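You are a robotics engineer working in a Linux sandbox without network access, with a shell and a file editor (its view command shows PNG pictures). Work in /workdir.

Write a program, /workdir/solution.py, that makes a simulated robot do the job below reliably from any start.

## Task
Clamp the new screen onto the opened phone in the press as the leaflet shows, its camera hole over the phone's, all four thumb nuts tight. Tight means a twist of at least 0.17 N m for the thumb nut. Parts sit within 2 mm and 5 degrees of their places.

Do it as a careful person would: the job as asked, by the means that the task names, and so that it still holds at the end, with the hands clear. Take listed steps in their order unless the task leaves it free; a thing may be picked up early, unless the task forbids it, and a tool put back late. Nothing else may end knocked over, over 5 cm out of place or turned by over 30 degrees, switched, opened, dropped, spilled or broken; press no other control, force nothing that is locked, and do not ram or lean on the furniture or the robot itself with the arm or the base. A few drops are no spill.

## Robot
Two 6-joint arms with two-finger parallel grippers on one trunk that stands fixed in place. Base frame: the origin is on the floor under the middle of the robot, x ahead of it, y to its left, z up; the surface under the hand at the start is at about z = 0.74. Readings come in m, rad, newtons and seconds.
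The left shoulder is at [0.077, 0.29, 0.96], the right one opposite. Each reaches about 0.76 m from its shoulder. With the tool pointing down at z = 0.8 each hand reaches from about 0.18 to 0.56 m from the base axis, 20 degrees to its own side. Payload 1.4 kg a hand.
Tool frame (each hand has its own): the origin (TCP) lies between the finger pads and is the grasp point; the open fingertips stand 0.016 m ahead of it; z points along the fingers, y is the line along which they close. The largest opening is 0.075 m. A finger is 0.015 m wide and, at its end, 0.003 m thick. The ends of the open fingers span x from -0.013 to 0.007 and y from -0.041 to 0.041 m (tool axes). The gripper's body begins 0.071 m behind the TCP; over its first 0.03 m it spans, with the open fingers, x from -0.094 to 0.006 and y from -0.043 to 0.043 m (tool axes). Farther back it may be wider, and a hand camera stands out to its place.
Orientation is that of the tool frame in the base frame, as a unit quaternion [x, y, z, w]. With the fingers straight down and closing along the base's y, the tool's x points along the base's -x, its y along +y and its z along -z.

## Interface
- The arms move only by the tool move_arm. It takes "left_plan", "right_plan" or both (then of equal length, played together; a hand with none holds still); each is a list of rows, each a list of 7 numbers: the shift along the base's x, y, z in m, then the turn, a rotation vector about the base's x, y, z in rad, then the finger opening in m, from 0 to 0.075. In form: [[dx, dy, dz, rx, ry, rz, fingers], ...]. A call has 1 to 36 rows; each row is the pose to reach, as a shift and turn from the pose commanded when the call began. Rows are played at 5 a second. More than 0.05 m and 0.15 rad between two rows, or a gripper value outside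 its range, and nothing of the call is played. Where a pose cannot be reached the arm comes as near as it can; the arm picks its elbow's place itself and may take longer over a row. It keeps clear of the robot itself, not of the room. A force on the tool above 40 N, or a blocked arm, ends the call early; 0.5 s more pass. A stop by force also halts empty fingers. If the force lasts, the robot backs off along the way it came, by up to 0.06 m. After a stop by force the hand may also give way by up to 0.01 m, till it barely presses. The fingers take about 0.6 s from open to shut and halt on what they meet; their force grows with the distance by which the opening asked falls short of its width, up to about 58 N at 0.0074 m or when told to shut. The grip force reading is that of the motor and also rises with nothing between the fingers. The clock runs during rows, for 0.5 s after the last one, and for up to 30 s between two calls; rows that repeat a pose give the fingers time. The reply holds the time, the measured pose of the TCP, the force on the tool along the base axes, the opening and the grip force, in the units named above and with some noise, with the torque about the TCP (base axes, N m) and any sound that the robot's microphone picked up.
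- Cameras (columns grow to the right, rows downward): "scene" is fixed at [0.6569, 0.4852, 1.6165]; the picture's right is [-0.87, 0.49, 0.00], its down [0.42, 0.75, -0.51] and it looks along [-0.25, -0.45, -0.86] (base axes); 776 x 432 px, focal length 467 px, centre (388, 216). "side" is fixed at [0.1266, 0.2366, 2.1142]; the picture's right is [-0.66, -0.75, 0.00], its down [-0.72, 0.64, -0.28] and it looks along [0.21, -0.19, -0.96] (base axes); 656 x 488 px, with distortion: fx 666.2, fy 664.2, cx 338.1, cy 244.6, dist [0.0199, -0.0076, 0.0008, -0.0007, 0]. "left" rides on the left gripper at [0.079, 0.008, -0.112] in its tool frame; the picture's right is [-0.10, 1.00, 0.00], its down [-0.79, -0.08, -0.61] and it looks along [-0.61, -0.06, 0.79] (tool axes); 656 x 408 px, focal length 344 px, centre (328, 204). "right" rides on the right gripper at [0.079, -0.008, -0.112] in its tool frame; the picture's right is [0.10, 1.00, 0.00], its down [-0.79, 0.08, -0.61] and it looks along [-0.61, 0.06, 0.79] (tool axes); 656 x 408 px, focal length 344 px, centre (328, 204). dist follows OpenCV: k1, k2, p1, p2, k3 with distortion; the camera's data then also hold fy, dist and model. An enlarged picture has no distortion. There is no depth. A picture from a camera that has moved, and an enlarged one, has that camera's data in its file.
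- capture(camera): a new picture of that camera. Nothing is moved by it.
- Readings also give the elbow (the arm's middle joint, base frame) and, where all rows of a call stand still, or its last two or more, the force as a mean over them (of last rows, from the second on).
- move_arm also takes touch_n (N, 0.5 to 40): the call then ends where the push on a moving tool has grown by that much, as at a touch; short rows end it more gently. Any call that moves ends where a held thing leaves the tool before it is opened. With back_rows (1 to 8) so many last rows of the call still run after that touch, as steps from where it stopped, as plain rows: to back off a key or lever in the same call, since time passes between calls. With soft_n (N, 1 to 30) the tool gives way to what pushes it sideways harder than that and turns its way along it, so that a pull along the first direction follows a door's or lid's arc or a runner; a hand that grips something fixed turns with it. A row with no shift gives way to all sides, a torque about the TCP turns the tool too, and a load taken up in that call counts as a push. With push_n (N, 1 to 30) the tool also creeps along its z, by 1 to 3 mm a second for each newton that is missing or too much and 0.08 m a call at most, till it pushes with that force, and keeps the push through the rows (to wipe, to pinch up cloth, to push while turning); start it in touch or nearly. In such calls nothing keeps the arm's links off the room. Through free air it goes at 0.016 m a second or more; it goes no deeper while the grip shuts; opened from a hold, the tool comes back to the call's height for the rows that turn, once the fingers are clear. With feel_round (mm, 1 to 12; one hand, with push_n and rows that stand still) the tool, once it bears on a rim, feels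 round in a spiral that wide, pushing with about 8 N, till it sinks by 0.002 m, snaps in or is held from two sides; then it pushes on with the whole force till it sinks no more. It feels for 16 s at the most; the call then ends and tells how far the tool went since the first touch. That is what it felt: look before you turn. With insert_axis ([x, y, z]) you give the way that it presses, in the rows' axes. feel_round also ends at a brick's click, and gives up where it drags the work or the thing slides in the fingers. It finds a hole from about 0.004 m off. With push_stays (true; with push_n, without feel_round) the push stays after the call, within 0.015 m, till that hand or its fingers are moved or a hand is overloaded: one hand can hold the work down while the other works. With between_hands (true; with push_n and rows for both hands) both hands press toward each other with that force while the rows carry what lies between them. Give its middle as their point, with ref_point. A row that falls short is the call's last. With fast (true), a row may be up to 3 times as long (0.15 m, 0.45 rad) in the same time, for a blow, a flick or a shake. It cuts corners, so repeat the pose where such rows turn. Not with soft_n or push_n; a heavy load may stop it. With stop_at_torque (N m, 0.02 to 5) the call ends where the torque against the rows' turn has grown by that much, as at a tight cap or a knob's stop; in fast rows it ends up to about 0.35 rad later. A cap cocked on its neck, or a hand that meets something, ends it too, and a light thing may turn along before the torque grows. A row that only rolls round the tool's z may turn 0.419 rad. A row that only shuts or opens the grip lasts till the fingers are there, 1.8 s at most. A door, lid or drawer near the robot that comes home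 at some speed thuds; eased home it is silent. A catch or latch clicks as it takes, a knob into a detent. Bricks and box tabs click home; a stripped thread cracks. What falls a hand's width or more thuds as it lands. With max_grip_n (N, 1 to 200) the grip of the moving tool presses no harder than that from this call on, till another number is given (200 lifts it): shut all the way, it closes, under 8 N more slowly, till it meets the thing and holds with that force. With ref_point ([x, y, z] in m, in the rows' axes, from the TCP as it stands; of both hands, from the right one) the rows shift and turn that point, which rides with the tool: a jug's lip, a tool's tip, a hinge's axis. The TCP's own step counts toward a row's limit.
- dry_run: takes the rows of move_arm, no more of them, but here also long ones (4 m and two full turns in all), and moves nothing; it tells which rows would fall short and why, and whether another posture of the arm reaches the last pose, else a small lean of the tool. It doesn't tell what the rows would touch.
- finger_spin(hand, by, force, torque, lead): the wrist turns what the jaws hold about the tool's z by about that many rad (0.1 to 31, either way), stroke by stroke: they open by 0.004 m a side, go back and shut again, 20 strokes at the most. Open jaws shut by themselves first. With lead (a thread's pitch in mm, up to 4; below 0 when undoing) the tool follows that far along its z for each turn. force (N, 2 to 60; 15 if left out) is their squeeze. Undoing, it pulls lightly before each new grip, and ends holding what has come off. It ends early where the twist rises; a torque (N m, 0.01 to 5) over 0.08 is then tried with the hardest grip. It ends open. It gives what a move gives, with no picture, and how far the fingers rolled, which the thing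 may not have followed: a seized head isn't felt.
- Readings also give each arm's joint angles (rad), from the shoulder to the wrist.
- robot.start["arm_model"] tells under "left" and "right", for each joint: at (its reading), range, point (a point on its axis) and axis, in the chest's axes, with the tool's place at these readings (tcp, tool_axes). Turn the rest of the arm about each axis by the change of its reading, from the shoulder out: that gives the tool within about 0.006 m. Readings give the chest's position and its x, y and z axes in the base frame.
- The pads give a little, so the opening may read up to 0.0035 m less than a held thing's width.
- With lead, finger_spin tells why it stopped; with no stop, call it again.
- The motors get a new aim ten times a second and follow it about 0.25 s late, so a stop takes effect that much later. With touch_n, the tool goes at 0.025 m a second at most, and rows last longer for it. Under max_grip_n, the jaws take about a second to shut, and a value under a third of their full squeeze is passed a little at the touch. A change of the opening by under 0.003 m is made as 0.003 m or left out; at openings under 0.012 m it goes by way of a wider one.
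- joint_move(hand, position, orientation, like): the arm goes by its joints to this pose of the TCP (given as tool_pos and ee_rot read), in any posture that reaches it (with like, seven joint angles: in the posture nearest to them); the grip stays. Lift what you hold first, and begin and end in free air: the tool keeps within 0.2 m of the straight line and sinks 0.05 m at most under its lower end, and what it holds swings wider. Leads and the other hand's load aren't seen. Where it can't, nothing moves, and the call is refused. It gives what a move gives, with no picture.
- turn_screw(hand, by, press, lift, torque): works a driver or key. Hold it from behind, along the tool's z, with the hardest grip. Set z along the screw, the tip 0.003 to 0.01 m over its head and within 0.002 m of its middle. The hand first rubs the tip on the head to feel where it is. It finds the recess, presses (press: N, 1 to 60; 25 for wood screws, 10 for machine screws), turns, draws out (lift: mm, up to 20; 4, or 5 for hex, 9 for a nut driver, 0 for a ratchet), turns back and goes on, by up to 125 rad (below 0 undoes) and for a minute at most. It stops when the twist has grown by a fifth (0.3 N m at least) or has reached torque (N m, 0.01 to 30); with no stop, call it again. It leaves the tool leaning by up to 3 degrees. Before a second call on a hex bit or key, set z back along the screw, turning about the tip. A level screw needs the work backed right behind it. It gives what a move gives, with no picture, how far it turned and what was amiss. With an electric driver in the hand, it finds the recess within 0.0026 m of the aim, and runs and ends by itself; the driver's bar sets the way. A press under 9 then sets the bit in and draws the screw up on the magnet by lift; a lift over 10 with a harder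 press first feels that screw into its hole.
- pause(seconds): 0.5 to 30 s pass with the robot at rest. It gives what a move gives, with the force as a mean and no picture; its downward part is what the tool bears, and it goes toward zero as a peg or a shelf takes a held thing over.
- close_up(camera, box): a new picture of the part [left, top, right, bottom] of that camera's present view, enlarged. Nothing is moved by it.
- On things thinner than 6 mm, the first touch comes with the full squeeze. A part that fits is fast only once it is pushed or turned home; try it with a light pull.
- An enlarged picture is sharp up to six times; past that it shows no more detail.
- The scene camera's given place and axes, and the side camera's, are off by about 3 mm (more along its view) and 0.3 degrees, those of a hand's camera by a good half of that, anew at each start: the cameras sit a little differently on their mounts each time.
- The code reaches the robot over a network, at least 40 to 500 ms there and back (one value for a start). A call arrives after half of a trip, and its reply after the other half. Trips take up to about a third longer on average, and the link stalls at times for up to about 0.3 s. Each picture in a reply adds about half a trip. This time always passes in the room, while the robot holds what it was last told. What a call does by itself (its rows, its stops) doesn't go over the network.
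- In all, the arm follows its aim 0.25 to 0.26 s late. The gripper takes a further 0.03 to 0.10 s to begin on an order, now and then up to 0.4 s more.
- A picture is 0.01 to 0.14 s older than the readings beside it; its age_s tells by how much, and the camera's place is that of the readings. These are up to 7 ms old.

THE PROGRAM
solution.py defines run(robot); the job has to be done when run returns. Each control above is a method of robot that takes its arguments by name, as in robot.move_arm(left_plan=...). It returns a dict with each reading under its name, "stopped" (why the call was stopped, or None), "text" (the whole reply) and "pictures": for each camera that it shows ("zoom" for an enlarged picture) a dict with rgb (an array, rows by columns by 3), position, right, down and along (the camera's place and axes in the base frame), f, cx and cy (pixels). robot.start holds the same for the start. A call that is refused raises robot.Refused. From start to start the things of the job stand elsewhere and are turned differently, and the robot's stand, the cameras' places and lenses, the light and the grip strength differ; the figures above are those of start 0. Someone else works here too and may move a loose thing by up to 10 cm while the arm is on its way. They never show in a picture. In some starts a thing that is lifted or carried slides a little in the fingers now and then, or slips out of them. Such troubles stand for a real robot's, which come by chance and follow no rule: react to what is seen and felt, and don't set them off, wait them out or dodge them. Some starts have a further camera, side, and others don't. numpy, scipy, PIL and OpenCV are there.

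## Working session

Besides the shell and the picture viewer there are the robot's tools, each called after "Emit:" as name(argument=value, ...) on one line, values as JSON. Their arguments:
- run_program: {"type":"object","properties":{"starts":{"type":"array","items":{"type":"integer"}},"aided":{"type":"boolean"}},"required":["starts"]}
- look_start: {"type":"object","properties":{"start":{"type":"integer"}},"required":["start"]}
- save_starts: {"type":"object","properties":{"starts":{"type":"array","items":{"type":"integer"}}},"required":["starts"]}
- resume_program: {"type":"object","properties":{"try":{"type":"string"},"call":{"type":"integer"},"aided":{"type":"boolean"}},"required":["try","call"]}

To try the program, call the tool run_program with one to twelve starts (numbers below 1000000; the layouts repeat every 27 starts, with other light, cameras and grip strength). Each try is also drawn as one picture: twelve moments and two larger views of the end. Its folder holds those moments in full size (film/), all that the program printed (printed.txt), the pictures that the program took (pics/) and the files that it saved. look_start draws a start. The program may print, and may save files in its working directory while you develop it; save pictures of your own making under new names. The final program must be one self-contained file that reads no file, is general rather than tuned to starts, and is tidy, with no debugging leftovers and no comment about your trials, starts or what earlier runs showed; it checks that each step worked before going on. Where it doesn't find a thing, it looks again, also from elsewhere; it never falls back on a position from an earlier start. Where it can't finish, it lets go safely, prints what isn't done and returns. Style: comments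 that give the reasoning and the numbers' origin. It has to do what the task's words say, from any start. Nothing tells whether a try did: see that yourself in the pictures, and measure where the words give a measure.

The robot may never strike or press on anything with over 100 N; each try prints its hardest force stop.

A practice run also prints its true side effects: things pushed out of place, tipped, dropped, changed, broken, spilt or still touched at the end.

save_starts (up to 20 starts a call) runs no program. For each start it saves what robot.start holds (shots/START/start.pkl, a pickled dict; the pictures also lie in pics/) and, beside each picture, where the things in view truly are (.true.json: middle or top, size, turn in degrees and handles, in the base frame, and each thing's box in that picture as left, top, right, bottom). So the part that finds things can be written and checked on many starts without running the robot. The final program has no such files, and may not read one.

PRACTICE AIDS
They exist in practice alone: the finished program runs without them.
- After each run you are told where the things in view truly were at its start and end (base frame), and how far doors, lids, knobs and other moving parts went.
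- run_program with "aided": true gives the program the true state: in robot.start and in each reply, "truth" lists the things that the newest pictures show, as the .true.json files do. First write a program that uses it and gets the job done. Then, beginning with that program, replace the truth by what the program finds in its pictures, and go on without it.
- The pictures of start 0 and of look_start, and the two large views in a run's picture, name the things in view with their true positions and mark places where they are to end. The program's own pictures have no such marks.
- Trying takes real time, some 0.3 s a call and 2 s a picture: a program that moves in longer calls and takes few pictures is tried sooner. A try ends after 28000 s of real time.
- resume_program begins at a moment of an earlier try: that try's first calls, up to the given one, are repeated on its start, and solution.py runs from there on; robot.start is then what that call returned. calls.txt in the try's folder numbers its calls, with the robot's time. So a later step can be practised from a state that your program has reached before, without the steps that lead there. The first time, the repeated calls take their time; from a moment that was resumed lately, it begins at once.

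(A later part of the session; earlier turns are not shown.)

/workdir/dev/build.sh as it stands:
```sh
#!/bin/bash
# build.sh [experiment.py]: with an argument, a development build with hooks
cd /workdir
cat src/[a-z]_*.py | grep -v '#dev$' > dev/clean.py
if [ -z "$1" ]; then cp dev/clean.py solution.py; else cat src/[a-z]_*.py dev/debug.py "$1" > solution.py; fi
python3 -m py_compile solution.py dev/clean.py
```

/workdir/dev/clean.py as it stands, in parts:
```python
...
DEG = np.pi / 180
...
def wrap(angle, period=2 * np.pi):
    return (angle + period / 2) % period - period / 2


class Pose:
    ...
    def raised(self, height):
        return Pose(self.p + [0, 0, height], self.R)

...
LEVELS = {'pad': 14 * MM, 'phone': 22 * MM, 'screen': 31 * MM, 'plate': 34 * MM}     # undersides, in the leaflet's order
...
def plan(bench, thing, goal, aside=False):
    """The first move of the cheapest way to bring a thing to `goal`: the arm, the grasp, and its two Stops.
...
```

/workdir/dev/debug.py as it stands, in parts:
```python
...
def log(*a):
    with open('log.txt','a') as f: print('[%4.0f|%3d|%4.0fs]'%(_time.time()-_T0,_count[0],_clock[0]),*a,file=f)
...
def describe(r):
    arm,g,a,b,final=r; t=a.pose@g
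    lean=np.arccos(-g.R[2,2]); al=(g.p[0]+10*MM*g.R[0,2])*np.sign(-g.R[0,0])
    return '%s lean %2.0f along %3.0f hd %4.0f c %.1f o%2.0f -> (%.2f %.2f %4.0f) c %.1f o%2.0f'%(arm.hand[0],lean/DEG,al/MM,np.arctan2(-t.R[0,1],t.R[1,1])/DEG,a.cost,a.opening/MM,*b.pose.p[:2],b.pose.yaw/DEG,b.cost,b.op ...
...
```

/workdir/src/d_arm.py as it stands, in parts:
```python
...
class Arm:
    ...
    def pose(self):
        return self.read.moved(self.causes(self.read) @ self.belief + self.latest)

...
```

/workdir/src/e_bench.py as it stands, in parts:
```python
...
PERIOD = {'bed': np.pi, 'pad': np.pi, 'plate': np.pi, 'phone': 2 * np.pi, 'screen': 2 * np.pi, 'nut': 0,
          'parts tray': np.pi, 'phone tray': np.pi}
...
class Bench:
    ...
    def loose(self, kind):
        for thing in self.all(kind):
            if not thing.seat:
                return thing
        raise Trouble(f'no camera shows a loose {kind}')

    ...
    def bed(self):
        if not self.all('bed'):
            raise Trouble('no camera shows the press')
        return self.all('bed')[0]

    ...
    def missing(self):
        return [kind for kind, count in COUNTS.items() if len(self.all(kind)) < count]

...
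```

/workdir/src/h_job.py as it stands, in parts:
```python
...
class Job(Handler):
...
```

View /workdir/dev/m.png

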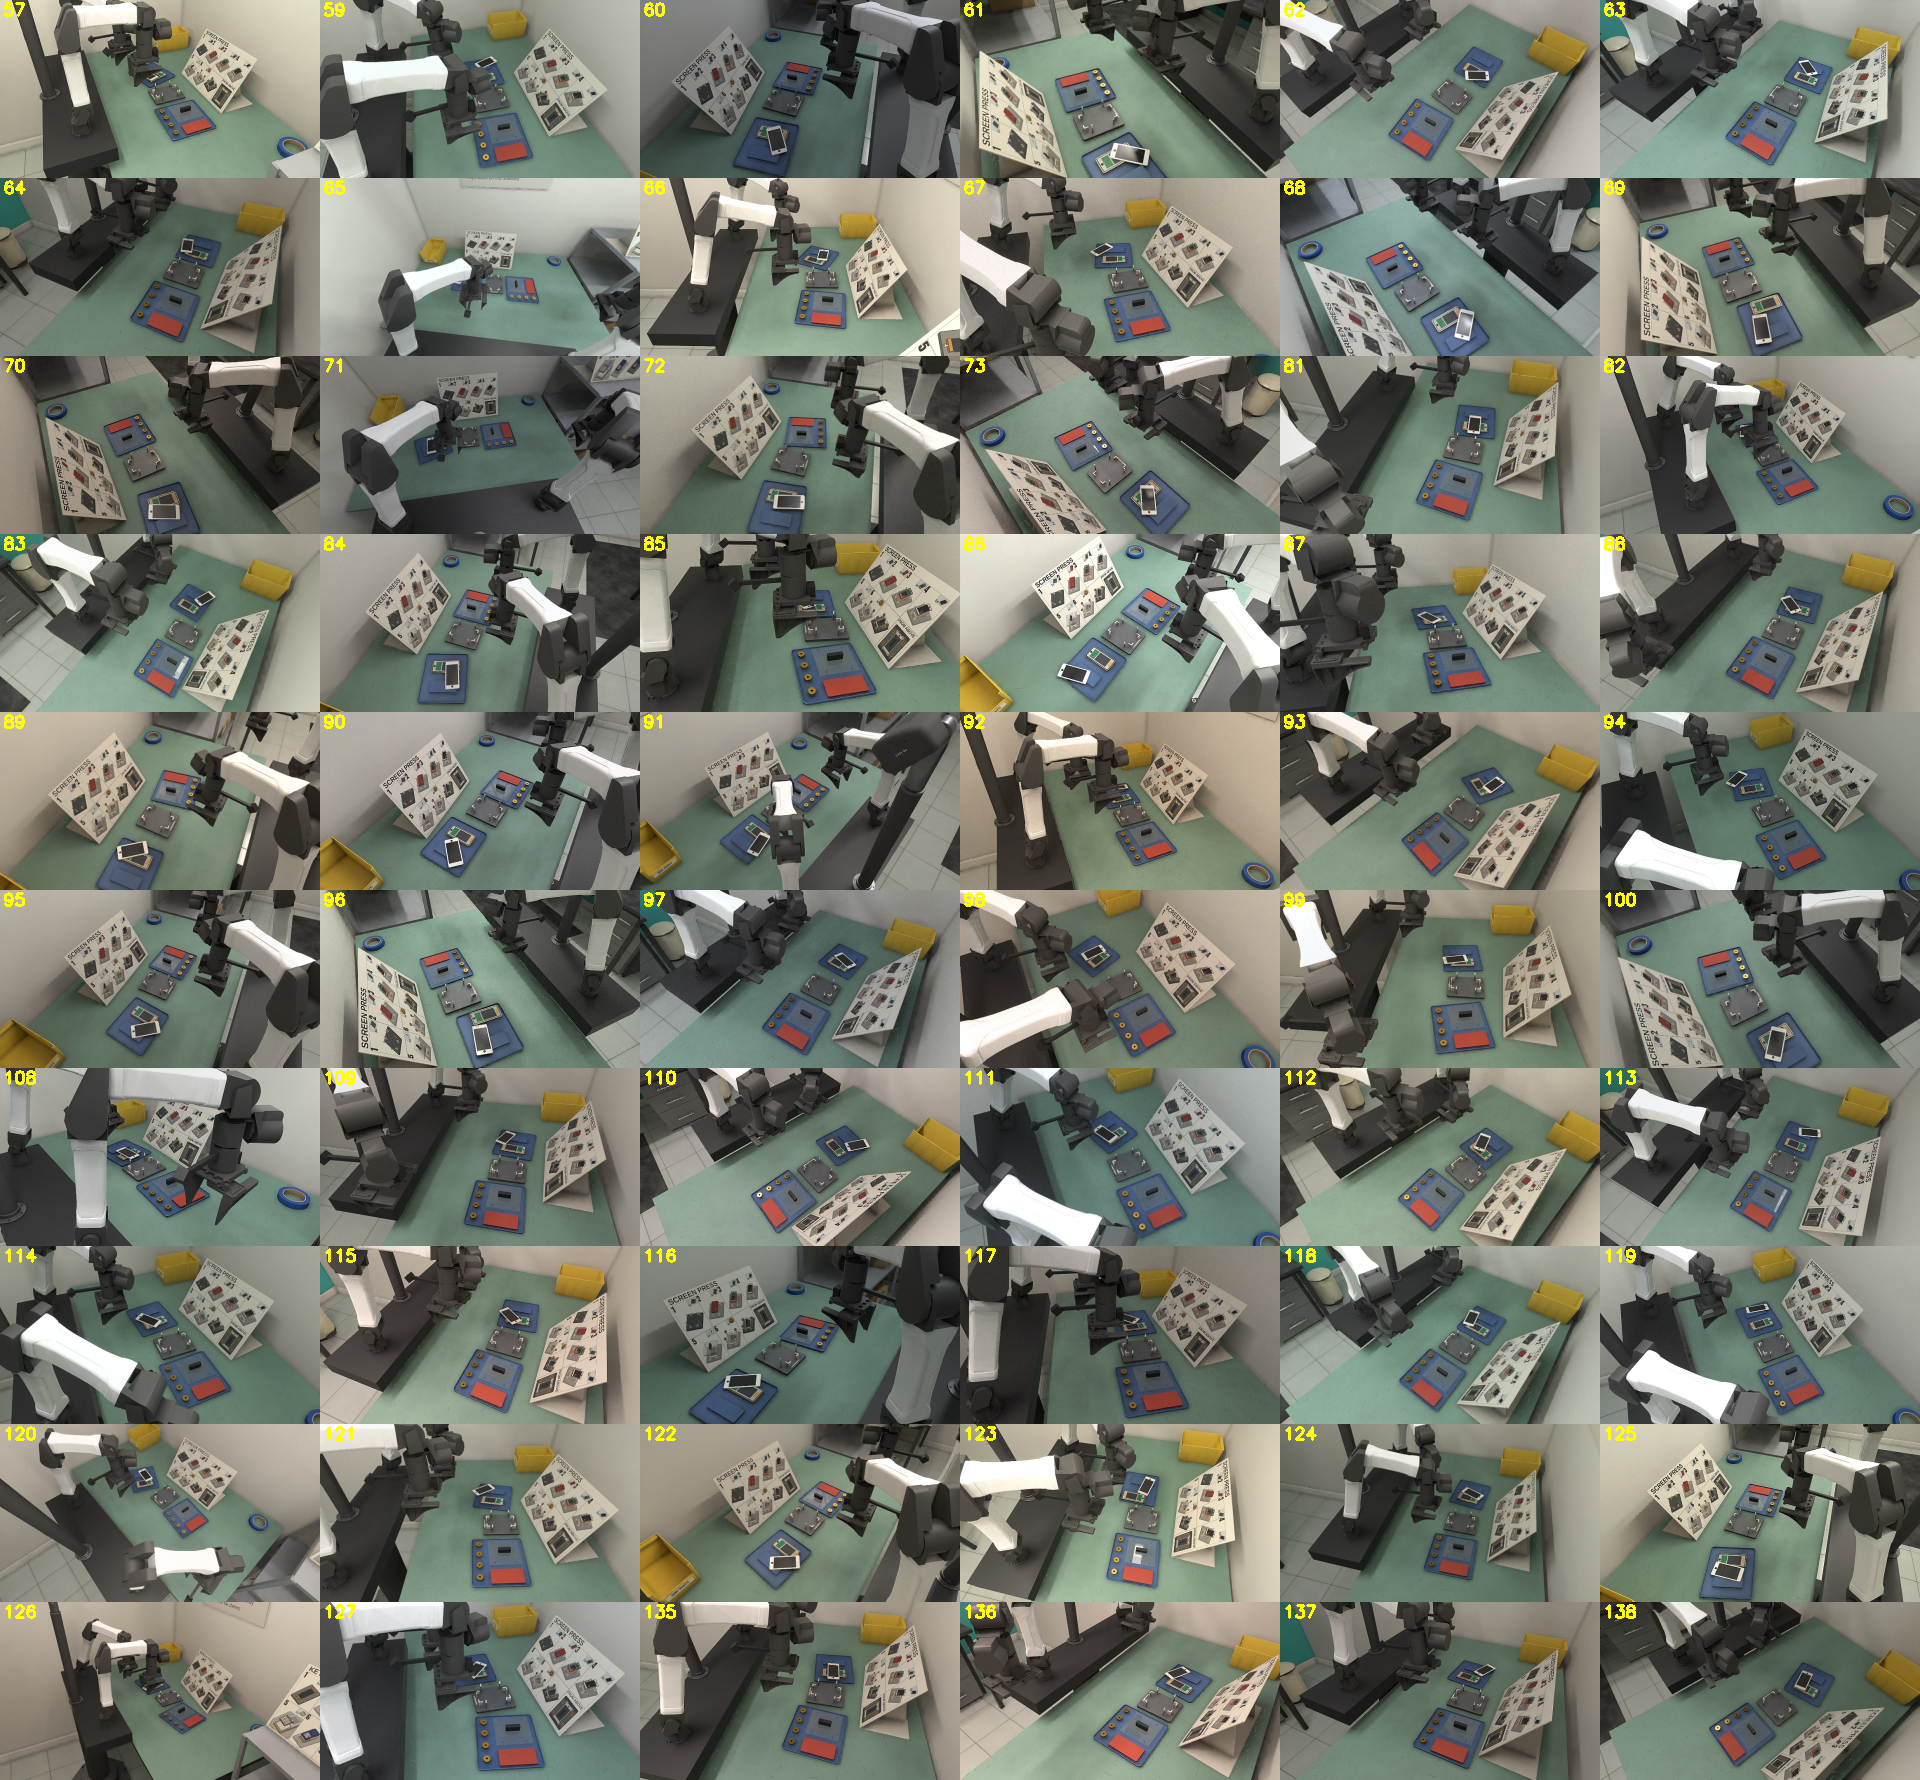

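```bash
cd /workdir; cat >> dev/debug.py <<'EOF'
_TN={'bed':'press bed','pad':'press pad','plate':'press plate','phone':'opened phone','screen':'rimmed','nut':'nut','parts tray':'tray','phone tray':'tray'}
_known={}
def errors(B):
    for t in _truth[0]: _known[(t['name'],round(t['centre'][0],2),round(t['centre'][1],2))]=t
    out=[]; ref=np.zeros(2)
    for th in sorted(B.things,key=lambda t:t.kind!='bed'):
        c=[t for t in _truth[0] if _TN[th.kind] in t['name']] or [t for t in _known.values() if _TN[th.kind] in t['name']]
        if not c: out.append(th.kind+' ?'); continue
        t=min(c,key=lambda t:np.linalg.norm(np.array(t['centre'][:2])-th.pose.p[:2])); e=th.pose((th.low+th.high)/2)[:2]-t['centre'][:2]-ref
        if th.kind=='bed': ref=e
        y=wrap(th.pose.yaw-(t['yaw']+90)*DEG,PERIOD[th.kind] or 1e-9)/DEG
        out.append('%s%s %.0f,%.0f,%.0f'%('!!'*bool(th.kind!='bed' and np.linalg.norm(e)>.007 or abs(y)>4),th.kind[:3],*e*1000,y))
    log('ERRORS',' | '.join(out),'missing',B.missing())
_ts=Job.take_stock
def take_stock(s): _ts(s); errors(s)
Job.take_stock=take_stock
EOF
cat > dev/x4.py <<'EOF'
_steps=Job.steps
Job.steps=lambda s:[x for x in _steps(s) if x[0].startswith(('sight','right'))]
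_work=Job.work
def work(s):
    _work(s); errors(s)
    for kind in ('pad','screen'):
        try: log('plan',kind,describe(plan(s,s.loose(kind),s.bed.pose.raised(LEVELS[kind]))))
        except Trouble as e: log('PLANFAIL',e)
Job.work=work
EOF
dev/build.sh dev/x4.py
```

```text
(no output)
```

Emit:
run_program(starts=[55,61,65,68,71,82,83,91,108,116,123,126], aided=true)

```text
start 55: the program ran to its end; ended at 90 s after 75 calls; force stops 0; side effects: none; picture: runs/048_start55/film.png
truly, at the start (base frame, m): red press pad middle [0.513, -0.33, 0.748], turned -90.0 degrees; gold opened phone middle [0.525, 0.112, 0.748], turned -96.0 degrees; white-rimmed screen middle [0.476, 0.198, 0.753], turned -24.0 degrees; clear press plate middle [0.514, -0.222, 0.762], turned -90.0 degrees; thumb nut middle [0.41, -0.179, 0.751], turned -90.0 degrees; thumb nut middle [0.41, -0.231, 0.751], turned -90.0 degrees; thumb nut middle [0.41, -0.283, 0.751], turned -90.0 degrees; thumb nut middle [0.409, -0.335, 0.751], turned -90.0 degrees; blue parts tray middle [0.489, -0.257, 0.745], turned -90.0 degrees; screen press bed middle [0.51, -0.06, 0.769], turned -90.0 degrees; blue parts tray middle [0.53, 0.158, 0.745], turned -96.0 degrees
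truly, at the end (base frame, m): red press pad middle [0.513, -0.33, 0.748], turned -90.0 degrees; gold opened phone middle [0.525, 0.112, 0.748], turned -96.0 degrees; white-rimmed screen middle [0.476, 0.198, 0.753], turned -24.0 degrees; clear press plate middle [0.514, -0.222, 0.762], turned -90.0 degrees; thumb nut middle [0.41, -0.179, 0.751], turned -90.0 degrees; thumb nut middle [0.41, -0.231, 0.751], turned -90.0 degrees; thumb nut middle [0.41, -0.283, 0.751], turned -90.0 degrees; thumb nut middle [0.409, -0.335, 0.751], turned -90.0 degrees; blue parts tray middle [0.489, -0.257, 0.745], turned -90.0 degrees
The screen is clamped on and all four nuts are tight.

start 61: the program ran to its end; ended at 64 s after 60 calls; force stops 0; side effects: none; picture: runs/048_start61/film.png
truly, at the start (base frame, m): red press pad middle [0.514, -0.283, 0.748], turned -93.0 degrees; gold opened phone middle [0.52, 0.166, 0.748], turned -85.0 degrees; white-rimmed screen middle [0.474, 0.178, 0.754], turned -130.0 degrees; clear press plate middle [0.52, -0.175, 0.762], turned -93.0 degrees; thumb nut middle [0.418, -0.128, 0.751], turned -93.0 degrees; thumb nut middle [0.416, -0.18, 0.751], turned -93.0 degrees; thumb nut middle [0.413, -0.231, 0.751], turned -93.0 degrees; thumb nut middle [0.41, -0.283, 0.751], turned -93.0 degrees; blue parts tray middle [0.493, -0.21, 0.745], turned -93.0 degrees; screen press bed middle [0.51, -0.01, 0.769], turned -90.0 degrees; blue parts tray middle [0.516, 0.212, 0.745], turned -85.0 degrees
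truly, at the end (base frame, m): red press pad middle [0.514, -0.283, 0.748], turned -93.0 degrees; gold opened phone middle [0.52, 0.166, 0.748], turned -85.0 degrees; white-rimmed screen middle [0.474, 0.178, 0.754], turned -130.0 degrees; clear press plate middle [0.52, -0.175, 0.762], turned -93.0 degrees; thumb nut middle [0.418, -0.128, 0.751], turned -93.0 degrees; thumb nut middle [0.416, -0.18, 0.751], turned -93.0 degrees; thumb nut middle [0.413, -0.231, 0.751], turned -93.0 degrees; thumb nut middle [0.41, -0.283, 0.751], turned -93.0 degrees; blue parts tray middle [0.493, -0.21, 0.745], turned -93.0 degrees
The screen is clamped on and all four nuts are tight.

start 65: the program ran to its end; ended at 76 s after 59 calls; force stops 0; side effects: none; picture: runs/048_start65/film.png
truly, at the start (base frame, m): red press pad middle [0.567, -0.333, 0.748], turned -89.0 degrees; gold opened phone middle [0.569, 0.107, 0.748], turned -92.0 degrees; white-rimmed screen middle [0.594, 0.223, 0.752], turned -101.0 degrees; clear press plate middle [0.565, -0.225, 0.762], turned -89.0 degrees; thumb nut middle [0.461, -0.185, 0.751], turned -89.0 degrees; thumb nut middle [0.462, -0.237, 0.751], turned -89.0 degrees; thumb nut middle [0.462, -0.289, 0.751], turned -89.0 degrees; thumb nut middle [0.463, -0.341, 0.751], turned -89.0 degrees; screen press bed middle [0.56, -0.06, 0.769], turned -90.0 degrees; blue parts tray middle [0.57, 0.153, 0.745], turned -92.0 degrees
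truly, at the end (base frame, m): red press pad middle [0.567, -0.333, 0.748], turned -89.0 degrees; gold opened phone middle [0.569, 0.107, 0.748], turned -92.0 degrees; white-rimmed screen middle [0.594, 0.223, 0.752], turned -101.0 degrees; clear press plate middle [0.565, -0.225, 0.762], turned -89.0 degrees; thumb nut middle [0.461, -0.185, 0.751], turned -89.0 degrees; thumb nut middle [0.462, -0.237, 0.751], turned -89.0 degrees; thumb nut middle [0.462, -0.289, 0.751], turned -89.0 degrees; thumb nut middle [0.463, -0.341, 0.751], turned -89.0 degrees
The screen is clamped on and all four nuts are tight.

start 68: the program ran to its end; ended at 94 s after 62 calls; force stops 0; side effects: none; picture: runs/048_start68/film.png
truly, at the start (base frame, m): red press pad middle [0.584, -0.292, 0.748], turned -92.0 degrees; gold opened phone middle [0.53, 0.181, 0.748], turned -96.0 degrees; white-rimmed screen middle [0.489, 0.24, 0.754], turned -52.0 degrees; clear press plate middle [0.588, -0.184, 0.762], turned -92.0 degrees; thumb nut middle [0.486, -0.138, 0.751], turned -92.0 degrees; thumb nut middle [0.484, -0.19, 0.751], turned -92.0 degrees; thumb nut middle [0.482, -0.242, 0.751], turned -92.0 degrees; thumb nut middle [0.479, -0.294, 0.751], turned -92.0 degrees; blue parts tray middle [0.562, -0.219, 0.745], turned -92.0 degrees; screen press bed middle [0.56, -0.01, 0.769], turned -90.0 degrees; blue parts tray middle [0.534, 0.226, 0.745], turned -96.0 degrees
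truly, at the end (base frame, m): red press pad middle [0.584, -0.292, 0.748], turned -92.0 degrees; gold opened phone middle [0.53, 0.181, 0.748], turned -96.0 degrees; white-rimmed screen middle [0.489, 0.24, 0.754], turned -52.0 degrees; clear press plate middle [0.588, -0.184, 0.762], turned -92.0 degrees; thumb nut middle [0.486, -0.138, 0.751], turned -92.0 degrees; thumb nut middle [0.484, -0.19, 0.751], turned -92.0 degrees; thumb nut middle [0.482, -0.242, 0.751], turned -92.0 degrees; thumb nut middle [0.479, -0.294, 0.751], turned -92.0 degrees
The screen is clamped on and all four nuts are tight.

start 71: the program ran to its end; ended at 84 s after 59 calls; force stops 0; side effects: none; picture: runs/048_start71/film.png
truly, at the start (base frame, m): red press pad middle [0.578, -0.287, 0.748], turned -89.0 degrees; gold opened phone middle [0.532, 0.198, 0.748], turned -73.0 degrees; white-rimmed screen middle [0.523, 0.251, 0.754], turned -85.0 degrees; clear press plate middle [0.575, -0.179, 0.762], turned -89.0 degrees; thumb nut middle [0.47, -0.14, 0.751], turned -89.0 degrees; thumb nut middle [0.471, -0.192, 0.751], turned -89.0 degrees; thumb nut middle [0.473, -0.244, 0.751], turned -89.0 degrees; thumb nut middle [0.474, -0.296, 0.751], turned -89.0 degrees; screen press bed middle [0.56, -0.01, 0.769], turned -90.0 degrees; blue parts tray middle [0.519, 0.242, 0.745], turned -73.0 degrees; blue parts tray middle [0.551, -0.216, 0.745], turned -89.0 degrees
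truly, at the end (base frame, m): red press pad middle [0.578, -0.287, 0.748], turned -89.0 degrees; gold opened phone middle [0.532, 0.198, 0.748], turned -73.0 degrees; white-rimmed screen middle [0.523, 0.251, 0.754], turned -85.0 degrees; clear press plate middle [0.575, -0.179, 0.762], turned -89.0 degrees; thumb nut middle [0.47, -0.14, 0.751], turned -89.0 degrees; thumb nut middle [0.471, -0.192, 0.751], turned -89.0 degrees; thumb nut middle [0.473, -0.244, 0.751], turned -89.0 degrees; thumb nut middle [0.474, -0.296, 0.751], turned -89.0 degrees; blue parts tray middle [0.519, 0.242, 0.745], turned -73.0 degrees
The screen is clamped on and all four nuts are tight.

start 82: the program ran to its end; ended at 74 s after 62 calls; force stops 0; side effects: none; picture: runs/048_start82/film.png
truly, at the start (base frame, m): red press pad middle [0.513, -0.33, 0.748], turned -90.0 degrees; gold opened phone middle [0.525, 0.112, 0.748], turned -96.0 degrees; white-rimmed screen middle [0.476, 0.198, 0.753], turned -24.0 degrees; clear press plate middle [0.514, -0.222, 0.762], turned -90.0 degrees; thumb nut middle [0.41, -0.179, 0.751], turned -90.0 degrees; thumb nut middle [0.41, -0.231, 0.751], turned -90.0 degrees; thumb nut middle [0.41, -0.283, 0.751], turned -90.0 degrees; thumb nut middle [0.409, -0.335, 0.751], turned -90.0 degrees; blue parts tray middle [0.489, -0.257, 0.745], turned -90.0 degrees; screen press bed middle [0.51, -0.06, 0.769], turned -90.0 degrees; blue parts tray middle [0.53, 0.158, 0.745], turned -96.0 degrees
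truly, at the end (base frame, m): red press pad middle [0.513, -0.33, 0.748], turned -90.0 degrees; gold opened phone middle [0.525, 0.112, 0.748], turned -96.0 degrees; white-rimmed screen middle [0.476, 0.198, 0.753], turned -24.0 degrees; clear press plate middle [0.514, -0.222, 0.762], turned -90.0 degrees; thumb nut middle [0.41, -0.179, 0.751], turned -90.0 degrees; thumb nut middle [0.41, -0.231, 0.751], turned -90.0 degrees; thumb nut middle [0.41, -0.283, 0.751], turned -90.0 degrees; thumb nut middle [0.409, -0.335, 0.751], turned -90.0 degrees; blue parts tray middle [0.489, -0.257, 0.745], turned -90.0 degrees
The screen is clamped on and all four nuts are tight.

start 83: the program ran to its end; ended at 80 s after 47 calls; force stops 0; side effects: none; picture: runs/048_start83/film.png
truly, at the start (base frame, m): red press pad middle [0.535, -0.342, 0.748], turned -90.0 degrees; gold opened phone middle [0.451, 0.125, 0.748], turned -96.0 degrees; white-rimmed screen middle [0.514, 0.229, 0.752], turned 155.0 degrees; clear press plate middle [0.535, -0.234, 0.762], turned -90.0 degrees; thumb nut middle [0.431, -0.192, 0.751], turned -90.0 degrees; thumb nut middle [0.431, -0.244, 0.751], turned -90.0 degrees; thumb nut middle [0.431, -0.296, 0.751], turned -90.0 degrees; thumb nut middle [0.431, -0.348, 0.751], turned -90.0 degrees; blue parts tray middle [0.455, 0.17, 0.745], turned -96.0 degrees; screen press bed middle [0.51, -0.06, 0.769], turned -90.0 degrees; blue parts tray middle [0.51, -0.27, 0.745], turned -90.0 degrees
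truly, at the end (base frame, m): red press pad middle [0.535, -0.342, 0.748], turned -90.0 degrees; gold opened phone middle [0.451, 0.125, 0.748], turned -96.0 degrees; white-rimmed screen middle [0.514, 0.229, 0.752], turned 155.0 degrees; clear press plate middle [0.535, -0.234, 0.762], turned -90.0 degrees; thumb nut middle [0.431, -0.192, 0.751], turned -90.0 degrees; thumb nut middle [0.431, -0.244, 0.751], turned -90.0 degrees; thumb nut middle [0.431, -0.296, 0.751], turned -90.0 degrees; thumb nut middle [0.431, -0.348, 0.751], turned -90.0 degrees; blue parts tray middle [0.455, 0.17, 0.745], turned -96.0 degrees; blue parts tray middle [0.51, -0.27, 0.745], turned -90.0 degrees
The screen is clamped on and all four nuts are tight.

start 91: the program ran to its end; ended at 63 s after 61 calls; force stops 0; side effects: none; picture: runs/048_start91/film.png
truly, at the start (base frame, m): red press pad middle [0.535, -0.392, 0.748], turned -90.0 degrees; gold opened phone middle [0.523, 0.055, 0.748], turned -90.0 degrees; white-rimmed screen middle [0.455, 0.099, 0.754], turned 13.0 degrees; clear press plate middle [0.535, -0.284, 0.762], turned -90.0 degrees; thumb nut middle [0.431, -0.242, 0.751], turned -90.0 degrees; thumb nut middle [0.431, -0.294, 0.751], turned -90.0 degrees; thumb nut middle [0.431, -0.346, 0.751], turned -90.0 degrees; thumb nut middle [0.431, -0.398, 0.751], turned -90.0 degrees; blue parts tray middle [0.51, -0.32, 0.745], turned -90.0 degrees; blue parts tray middle [0.522, 0.101, 0.745], turned -90.0 degrees; screen press bed middle [0.51, -0.11, 0.769], turned -90.0 degrees
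truly, at the end (base frame, m): red press pad middle [0.535, -0.392, 0.748], turned -90.0 degrees; gold opened phone middle [0.523, 0.055, 0.748], turned -90.0 degrees; white-rimmed screen middle [0.455, 0.099, 0.754], turned 13.0 degrees; clear press plate middle [0.535, -0.284, 0.762], turned -90.0 degrees; thumb nut middle [0.431, -0.242, 0.751], turned -90.0 degrees; thumb nut middle [0.431, -0.294, 0.751], turned -90.0 degrees; thumb nut middle [0.431, -0.346, 0.751], turned -90.0 degrees; thumb nut middle [0.431, -0.398, 0.751], turned -90.0 degrees; blue parts tray middle [0.51, -0.32, 0.745], turned -90.0 degrees
The screen is clamped on and all four nuts are tight.

start 108: the program ran to its end; ended at 99 s after 93 calls; force stops 0; side effects: none; picture: runs/048_start108/film.png
truly, at the start (base frame, m): red press pad middle [0.515, -0.192, 0.748], turned -95.0 degrees; gold opened phone middle [0.535, 0.25, 0.748], turned -84.0 degrees; white-rimmed screen middle [0.53, 0.26, 0.754], turned -175.0 degrees; clear press plate middle [0.525, -0.085, 0.762], turned -95.0 degrees; thumb nut middle [0.426, -0.033, 0.751], turned -95.0 degrees; thumb nut middle [0.421, -0.085, 0.751], turned -95.0 degrees; thumb nut middle [0.416, -0.137, 0.751], turned -95.0 degrees; thumb nut middle [0.411, -0.188, 0.751], turned -95.0 degrees; screen press bed middle [0.51, 0.09, 0.769], turned -90.0 degrees; blue parts tray middle [0.53, 0.296, 0.745], turned -84.0 degrees; blue parts tray middle [0.497, -0.118, 0.745], turned -95.0 degrees
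truly, at the end (base frame, m): red press pad middle [0.515, -0.192, 0.748], turned -95.0 degrees; gold opened phone middle [0.535, 0.25, 0.748], turned -84.0 degrees; white-rimmed screen middle [0.53, 0.26, 0.754], turned -175.0 degrees; clear press plate middle [0.525, -0.085, 0.762], turned -95.0 degrees; thumb nut middle [0.426, -0.033, 0.751], turned -95.0 degrees; thumb nut middle [0.421, -0.085, 0.751], turned -95.0 degrees; thumb nut middle [0.416, -0.137, 0.751], turned -95.0 degrees; thumb nut middle [0.411, -0.188, 0.751], turned -95.0 degrees; blue parts tray middle [0.53, 0.296, 0.745], turned -84.0 degrees
The screen is clamped on and all four nuts are tight.

start 116: the program ran to its end; ended at 88 s after 59 calls; force stops 0; side effects: none; picture: runs/048_start116/film.png
truly, at the start (base frame, m): red press pad middle [0.594, -0.197, 0.748], turned -81.0 degrees; gold opened phone middle [0.556, 0.295, 0.748], turned -85.0 degrees; white-rimmed screen middle [0.587, 0.273, 0.754], turned -51.0 degrees; clear press plate middle [0.577, -0.091, 0.762], turned -81.0 degrees; thumb nut middle [0.468, -0.066, 0.751], turned -81.0 degrees; thumb nut middle [0.476, -0.117, 0.751], turned -81.0 degrees; thumb nut middle [0.484, -0.168, 0.751], turned -81.0 degrees; thumb nut middle [0.492, -0.22, 0.751], turned -81.0 degrees; screen press bed middle [0.56, 0.09, 0.769], turned -90.0 degrees
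truly, at the end (base frame, m): red press pad middle [0.594, -0.197, 0.748], turned -81.0 degrees; gold opened phone middle [0.556, 0.295, 0.748], turned -85.0 degrees; white-rimmed screen middle [0.587, 0.273, 0.754], turned -51.0 degrees; clear press plate middle [0.577, -0.091, 0.762], turned -81.0 degrees; thumb nut middle [0.468, -0.066, 0.751], turned -81.0 degrees; thumb nut middle [0.476, -0.117, 0.751], turned -81.0 degrees; thumb nut middle [0.484, -0.168, 0.751], turned -81.0 degrees; thumb nut middle [0.492, -0.22, 0.751], turned -81.0 degrees
The screen is clamped on and all four nuts are tight.

start 123: the program ran to its end; ended at 61 s after 47 calls; force stops 0; side effects: none; picture: runs/048_start123/film.png
truly, at the start (base frame, m): red press pad middle [0.534, -0.24, 0.748], turned -88.0 degrees; gold opened phone middle [0.442, 0.177, 0.748], turned -93.0 degrees; white-rimmed screen middle [0.501, 0.269, 0.752], turned -14.0 degrees; clear press plate middle [0.531, -0.132, 0.762], turned -88.0 degrees; thumb nut middle [0.426, -0.093, 0.751], turned -88.0 degrees; thumb nut middle [0.428, -0.145, 0.751], turned -88.0 degrees; thumb nut middle [0.429, -0.197, 0.751], turned -88.0 degrees; thumb nut middle [0.431, -0.249, 0.751], turned -88.0 degrees; screen press bed middle [0.51, 0.04, 0.769], turned -90.0 degrees; blue parts tray middle [0.466, 0.251, 0.745], turned -91.0 degrees; blue parts tray middle [0.507, -0.169, 0.745], turned -88.0 degrees
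truly, at the end (base frame, m): red press pad middle [0.534, -0.24, 0.748], turned -88.0 degrees; gold opened phone middle [0.442, 0.177, 0.748], turned -93.0 degrees; white-rimmed screen middle [0.501, 0.269, 0.752], turned -14.0 degrees; clear press plate middle [0.531, -0.132, 0.762], turned -88.0 degrees; thumb nut middle [0.426, -0.093, 0.751], turned -88.0 degrees; thumb nut middle [0.428, -0.145, 0.751], turned -88.0 degrees; thumb nut middle [0.429, -0.197, 0.751], turned -88.0 degrees; thumb nut middle [0.431, -0.249, 0.751], turned -88.0 degrees; blue parts tray middle [0.466, 0.251, 0.745], turned -91.0 degrees
The screen is clamped on and all four nuts are tight.

start 126: the program ran to its end; ended at 109 s after 116 calls; force stops 0; side effects: none; picture: runs/048_start126/film.png
truly, at the start (base frame, m): red press pad middle [0.581, -0.394, 0.748], turned -78.0 degrees; gold opened phone middle [0.543, 0.078, 0.748], turned -84.0 degrees; white-rimmed screen middle [0.506, 0.093, 0.754], turned 104.0 degrees; clear press plate middle [0.559, -0.288, 0.762], turned -78.0 degrees; thumb nut middle [0.449, -0.268, 0.751], turned -78.0 degrees; thumb nut middle [0.459, -0.319, 0.751], turned -78.0 degrees; thumb nut middle [0.47, -0.37, 0.751], turned -78.0 degrees; thumb nut middle [0.48, -0.421, 0.751], turned -78.0 degrees; blue parts tray middle [0.539, 0.124, 0.745], turned -84.0 degrees; screen press bed middle [0.56, -0.11, 0.769], turned -90.0 degrees; blue parts tray middle [0.542, -0.328, 0.745], turned -78.0 degrees
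truly, at the end (base frame, m): red press pad middle [0.581, -0.394, 0.748], turned -78.0 degrees; gold opened phone middle [0.543, 0.078, 0.748], turned -84.0 degrees; white-rimmed screen middle [0.506, 0.093, 0.754], turned 104.0 degrees; clear press plate middle [0.559, -0.288, 0.762], turned -78.0 degrees; thumb nut middle [0.449, -0.268, 0.751], turned -78.0 degrees; thumb nut middle [0.459, -0.319, 0.751], turned -78.0 degrees; thumb nut middle [0.47, -0.37, 0.751], turned -78.0 degrees; thumb nut middle [0.48, -0.421, 0.751], turned -78.0 degrees; blue parts tray middle [0.542, -0.328, 0.745], turned -78.0 degrees
The screen is clamped on and all four nuts are tight.
```

```bash
cd /workdir; for s in 55 61 65 68 71 82 83 91 108 116 123 126; do echo "== $s"; grep -h "ERRORS\|scout\|PLANFAIL\|TROUBLE\|END" runs/048_start$s/log.txt | cut -c1-260 | sed 's/^\[[^]]*\] //'; done
```

```text
== 55
ERRORS bed ? | parts tray ? | phone tray ? | screen ? | phone ? | plate ? | pad ? | nut ? | nut ? | nut ? | nut ? missing []
ERRORS bed ? | parts tray ? | phone tray ? | screen ? | phone ? | plate ? | pad ? | nut ? | nut ? | nut ? | nut ? missing []
== 61
ERRORS bed ? | parts tray ? | phone tray ? | screen ? | phone ? | plate ? | pad ? | nut ? | nut ? | nut ? | nut ? missing []
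ERRORS bed ? | parts tray ? | phone tray ? | screen ? | phone ? | plate ? | pad ? | nut ? | nut ? | nut ? | nut ? missing []
== 65
ERRORS bed ? | parts tray ? | phone tray ? | screen ? | phone ? | plate ? | pad ? | nut ? | nut ? | nut ? | nut ? missing []
ERRORS bed ? | parts tray ? | phone tray ? | screen ? | phone ? | plate ? | pad ? | nut ? | nut ? | nut ? | nut ? missing []
== 68
ERRORS bed ? | parts tray ? | phone tray ? | screen ? | phone ? | plate ? | pad ? | nut ? | nut ? | nut ? | nut ? missing []
ERRORS bed ? | parts tray ? | phone tray ? | screen ? | phone ? | plate ? | pad ? | nut ? | nut ? | nut ? | nut ? missing []
== 71
ERRORS bed ? | parts tray ? | phone tray ? | screen ? | phone ? | plate ? | pad ? | nut ? | nut ? | nut ? | nut ? missing []
ERRORS bed ? | parts tray ? | phone tray ? | screen ? | phone ? | plate ? | pad ? | nut ? | nut ? | nut ? | nut ? missing []
== 82
ERRORS bed ? | parts tray ? | phone tray ? | screen ? | phone ? | plate ? | pad ? | nut ? | nut ? | nut ? | nut ? missing []
ERRORS bed ? | parts tray ? | phone tray ? | screen ? | phone ? | plate ? | pad ? | nut ? | nut ? | nut ? | nut ? missing []
== 83
ERRORS bed ? | parts tray ? | phone tray ? | screen ? | phone ? | plate ? | pad ? | nut ? | nut ? | nut ? | nut ? missing []
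ERRORS bed ? | parts tray ? | phone tray ? | screen ? | phone ? | plate ? | pad ? | nut ? | nut ? | nut ? | nut ? missing []
== 91
ERRORS bed ? | parts tray ? | phone tray ? | screen ? | phone ? | plate ? | pad ? | nut ? | nut ? | nut ? | nut ? missing []
ERRORS bed ? | parts tray ? | phone tray ? | screen ? | phone ? | plate ? | pad ? | nut ? | nut ? | nut ? | nut ? missing []
== 108
scout ['plate']
ERRORS bed ? | nut ? | nut ? | nut ? | nut ? | parts tray ? | phone tray ? | screen ? | phone ? | pad ? | plate ? missing []
ERRORS bed ? | nut ? | nut ? | nut ? | nut ? | parts tray ? | phone tray ? | screen ? | phone ? | pad ? | plate ? missing []
== 116
ERRORS bed ? | parts tray ? | phone tray ? | screen ? | phone ? | plate ? | pad ? | nut ? | nut ? | nut ? | nut ? missing []
ERRORS bed ? | parts tray ? | phone tray ? | screen ? | phone ? | plate ? | pad ? | nut ? | nut ? | nut ? | nut ? missing []
== 123
ERRORS bed ? | parts tray ? | phone tray ? | screen ? | phone ? | plate ? | pad ? | nut ? | nut ? | nut ? | nut ? missing []
ERRORS bed ? | parts tray ? | phone tray ? | screen ? | phone ? | plate ? | pad ? | nut ? | nut ? | nut ? | nut ? missing []
== 126
scout ['phone tray']
scout ['phone tray']
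scout ['phone tray']
scout ['phone tray']
ERRORS bed ? | parts tray ? | screen ? | phone ? | plate ? | pad ? | nut ? | nut ? | nut ? | nut ? | phone tray ? missing []
ERRORS bed ? | parts tray ? | screen ? | phone ? | plate ? | pad ? | nut ? | nut ? | nut ? | nut ? | phone tray ? missing []
```

```bash
cd /workdir; ls; ls runs | tail -30; wc -l src/*; cat dev/build.sh; cat dev/debug.py; cat dev/x4.py; cat dev/full.py
```

```text
__pycache__
dev
pics
runs
shots
solution.py
src
start0
041_start30
041_start34
041_start35
041_start36
041_start38
041_start40
041_start43
041_start45
042_start31
042_start32
042_start33
042_start37
042_start39
043_start54
043_start55
043_start56
043_start58
044_start54
048_start108
048_start116
048_start123
048_start126
048_start55
048_start61
048_start65
048_start68
048_start71
048_start82
048_start83
048_start91
   88 src/a_geometry.py
  137 src/b_models.py
  333 src/c_vision.py
  256 src/d_arm.py
  259 src/e_bench.py
  197 src/f_plans.py
  308 src/g_job.py
  159 src/h_job.py
 1737 total
#!/bin/bash
# build.sh [experiment.py]: with an argument, a development build with hooks
cd /workdir
cat src/[a-z]_*.py | grep -v '#dev$' > dev/clean.py
if [ -z "$1" ]; then cp dev/clean.py solution.py; else cat src/[a-z]_*.py dev/debug.py "$1" > solution.py; fi
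python3 -m py_compile solution.py dev/clean.py

# ======== development hooks ========
import time as _time, os as _os
_T0=_time.time(); _count=[0]; _robot=[None]; _truth=[[]]; _clock=[0]; _pause=[None]
SAVE=True; LOOKLOG=[True]
def log(*a):
    with open('log.txt','a') as f: print('[%4.0f|%3d|%4.0fs]'%(_time.time()-_T0,_count[0],_clock[0]),*a,file=f)
_print=print
def print(*a,**k):
    _print(*a,**k)
    if 'file' not in k: log('PRINT',*a)
class Spy:
    def __init__(s,r): s._r=r; s.start=r.start; s.Refused=r.Refused
    def __getattr__(s,n):
        f=getattr(s._r,n)
        def g(**k):
            _count[0]+=1; rep=f(**k)
            if 'truth' in rep and rep['truth']: _truth[0]=rep['truth']
            _clock[0]=rep.get('time_s',_clock[0]); _robot[0]=rep if n=='move_arm' else _robot[0]
            if n=='pause': _pause[0]={k:v for k,v in rep.items() if k not in('truth','text','pictures')}
            if n=='move_arm':
                extra=[l for l in rep['text'].split('\n') if l.strip() and not l.startswith(('left_','right_','chest','time_s')) and 'joints allow' not in l]
                if rep['stopped'] or any(w in ' '.join(extra) for w in('sound','reach','short','heard')): log('   reply:',rep['stopped'],extra)
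            return rep
        return g
_last=[None]
_fit=fit
def fit(view,bodies,hiding=(),widths=(6,3,1.5),spacing=4.0):
    o=_fit(view,bodies,hiding,widths,spacing)
    if spacing<=4: _last.append(o); del _last[:-3]
    return o
def _save(name,outs):
    if not SAVE: return
    im=outs[0].view.rgb[...,::-1].astype(np.uint8).copy()
    for o in outs:
        gap,like=o.match(2); px=o.view.project(o.points())[0]
        for p,l in zip(px,like): cv2.circle(im,tuple(int(v) for v in np.round(p*16)),14,(0,int(255*min(1,1.5*l)),int(255*max(0,1-1.5*l))),-1,cv2.LINE_AA,4)
    cv2.imwrite('v%03d_%s.jpg'%(_count[0],name),im)
def mm(v): return '('+' '.join('%.1f'%(x*1000) for x in v)+')'
def dg(v): return '('+' '.join('%.1f'%(x/DEG) for x in v)+')'
def d6(v): return mm(v[:3])+dg(v[3:])
def pp(P): return mm(P.p-[0,0,TABLE])+'y%.1f t%.1f'%(P.yaw/DEG,P.tilt/DEG)
_judge=Bench.judge; _J=[]
_identify=Bench.identify; _JJ=[]
def judge(s,view,kind,pose,lie):
    r=_judge(s,view,kind,pose,lie); _JJ.append((r[0],lie[0],_last[-1],r[1].presence,kind)); return r
def identify(s,view,kind,pose):
    del _JJ[:]; r=_identify(s,view,kind,pose); _J.append(max(_JJ,key=lambda j:j[0])); return r
Bench.judge=judge; Bench.identify=identify
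_find=Bench.find
def find(s,view,kind):
    del _J[:]; n=len(s.things); _find(s,view,kind)
    log('find',view.name,kind,' '.join(('%.2f/%.2f%s' if k==kind else '(%.2f/%.2f%s)')%(q,v,p) for v,p,_,q,k in _J),*[pp(t.pose) for t in s.things[n:]])
    if _J and (kind in LEVELS or len(s.things)==n or kind in s.upset): _save('j_'+kind.replace(' ',''),[max(_J,key=lambda j:j[0])[2]])
Bench.find=find
_iss=Bench.is_seated
def is_seated(s,view,thing):
    r=_iss(s,view,thing); log('is_seated',thing.kind,r,'%.2f'%presence(_last[-1],[thing])); _save('seated',[_last[-1]]); return r
Bench.is_seated=is_seated
_cal=Bench.calibrate
def calibrate(s,arm):
    _cal(s,arm); log('calibrate',arm.hand,d6(arm.lens.minus(arm.given_lens))); _save('cal',[_last[-1]])
Bench.calibrate=calibrate
_look=Bench.look
def look(s,arm,target=None,focus=(),wide=1):
    before=arm.pose; g0=arm.grip; t=_time.time(); r0=arm.read
    st=state(s); st['look']=(s.arms.index(arm),target and s.things.index(target),[s.things.index(f) for f in focus],wide)
    r=_look(s,arm,target,focus,wide)
    st['pause']=_pause[0]; st['truth']=_truth[0]; st['call']=_count[0]
    with open('looks.pkl','ab') as f: _pk.dump(st,f)
    outs=[o for o in _last if o and o.view is _last[-1].view]
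    o=_last[-1]; B=o.bodies; sup={b:presence(o,[b]) for b in B}
    ld=[(presence(x,[arm.load]),support(x,[arm.load])) for x in outs if arm.load in x.bodies]
    log('look',arm.hand[0],'W'*(wide>1),'all %.2f/%.2f'%(presence(o,B),support(o,B)),'surp',d6(arm.pose.minus(before)-arm.read.minus(r0)),'err',d6(arm.pose.minus(arm.read)),' '.join('%s%s:%.2f'%('*'*(th is target),getattr(th,'kind','?')[:5],v) for th,v in sup.items() if v>0 or th is target),('LOAD %.2f/%.2f '%ld[-1]+d6(arm.grip.minus(g0)) if arm.load and g0 and ld else ''),'%.1fs'%(_time.time()-t))
    _save('look',outs); return r
Bench.look=look
def tr(name): return [(t['centre'],t['yaw']+90,t['tilt'],t['foot_top_z']) for t in _truth[0] if name in t['name']]

np.set_printoptions(precision=1,suppress=True,linewidth=200)
def describe(r):
    arm,g,a,b,final=r; t=a.pose@g
    lean=np.arccos(-g.R[2,2]); al=(g.p[0]+10*MM*g.R[0,2])*np.sign(-g.R[0,0])
    return '%s lean %2.0f along %3.0f hd %4.0f c %.1f o%2.0f -> (%.2f %.2f %4.0f) c %.1f o%2.0f'%(arm.hand[0],lean/DEG,al/MM,np.arctan2(-t.R[0,1],t.R[1,1])/DEG,a.cost,a.opening/MM,*b.pose.p[:2],b.pose.yaw/DEG,b.cost,b.opening/MM)
import pickle as _pk
def state(B):
    pr=lambda v:(v.p,v.R) if isinstance(v,Pose) else v
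    if not _os.path.exists('state_start.pkl'): _pk.dump({k:v for k,v in B.robot.start.items() if k!='truth'},open('state_start.pkl','wb'))
    return dict(things=[(t.kind,t.pose.p,t.pose.R,t.seat and (t.seat.p,t.seat.R)) for t in B.things],
      arms=[{k:pr(v) for k,v in a.__dict__.items() if k not in('robot','load')} for a in B.arms],call=_count[0],
      loads=[a.load and (B.things.index(a.load),a.load.solids[0].high[1]*2) for a in B.arms],scene=pr(B.scene_camera.pose),
      unsighted=[B.arms.index(a) for a in B.unsighted],unproved=list(B.unproved),upset=set(B.upset))
def dump(B,name): _pk.dump(state(B),open('state_%d.pkl'%_count[0],'wb')); log('DUMP',name)
def rebuild(R,st):
    B=Job(R)
    for k,p,Rm,seat in st['things']:
        t=Thing(k,Pose(p,Rm)); t.seat=seat and Pose(*seat); B.things.append(t)
    for a,d,l in zip(B.arms,st['arms'],st.get('loads',[None,None])):
        a.__dict__.update({k:(Pose(*v) if isinstance(v,tuple) else v) for k,v in d.items()})
        if l:
            a.load=B.things[l[0]]
            if a.load.kind=='pad': a.load.solids=pad(l[1]/MM)
    if 'scene' in st: B.scene_camera.pose=Pose(*st['scene'])
    B.unsighted=[B.arms[i] for i in st['unsighted']]; B.unproved=st['unproved']; B.upset=set(st.get('upset',()))
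    return B
def restore(robot,run,call):
    import glob; run=glob.glob('/workdir/runs/%s'%run)[0]
    st=_pk.load(open(run+'/state_%d.pkl'%call,'rb')); R=Spy(robot); R.start=_pk.load(open(run+'/state_start.pkl','rb')); _count[0]=st['call']
    return rebuild(R,st)
def nut_yaw(nut):
    c=[t for t in _truth[0] if 'nut' in t['name']]
    if not c: return ''
    t=min(c,key=lambda t:np.linalg.norm(np.array(t['centre'][:2])-nut.pose.p[:2])); return 'T %s %s'%(t['yaw'],t['foot_top_z'][0])
_TN={'bed':'press bed','pad':'press pad','plate':'press plate','phone':'opened phone','screen':'rimmed','nut':'nut','parts tray':'tray','phone tray':'tray'}
_known={}
def errors(B):
    for t in _truth[0]: _known[(t['name'],round(t['centre'][0],2),round(t['centre'][1],2))]=t
    out=[]; ref=np.zeros(2)
    for th in sorted(B.things,key=lambda t:t.kind!='bed'):
        c=[t for t in _truth[0] if _TN[th.kind] in t['name']] or [t for t in _known.values() if _TN[th.kind] in t['name']]
        if not c: out.append(th.kind+' ?'); continue
        t=min(c,key=lambda t:np.linalg.norm(np.array(t['centre'][:2])-th.pose.p[:2])); e=th.pose((th.low+th.high)/2)[:2]-t['centre'][:2]-ref
        if th.kind=='bed': ref=e
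        y=wrap(th.pose.yaw-(t['yaw']+90)*DEG,PERIOD[th.kind] or 1e-9)/DEG
        out.append('%s%s %.0f,%.0f,%.0f'%('!!'*bool(th.kind!='bed' and np.linalg.norm(e)>.007 or abs(y)>4),th.kind[:3],*e*1000,y))
    log('ERRORS',' | '.join(out),'missing',B.missing())
_ts=Job.take_stock
def take_stock(s): _ts(s); errors(s)
Job.take_stock=take_stock
_steps=Job.steps
Job.steps=lambda s:[x for x in _steps(s) if x[0].startswith(('sight','right'))]
_work=Job.work
def work(s):
    _work(s); errors(s)
    for kind in ('pad','screen'):
        try: log('plan',kind,describe(plan(s,s.loose(kind),s.bed.pose.raised(LEVELS[kind]))))
        except Trouble as e: log('PLANFAIL',e)
Job.work=work
_run=run
def run(robot):
    try: _run(Spy(robot))
    except Exception:
        import traceback; log('CRASH',traceback.format_exc()); raise
    log('END cpu %.0f'%_time.process_time())
```

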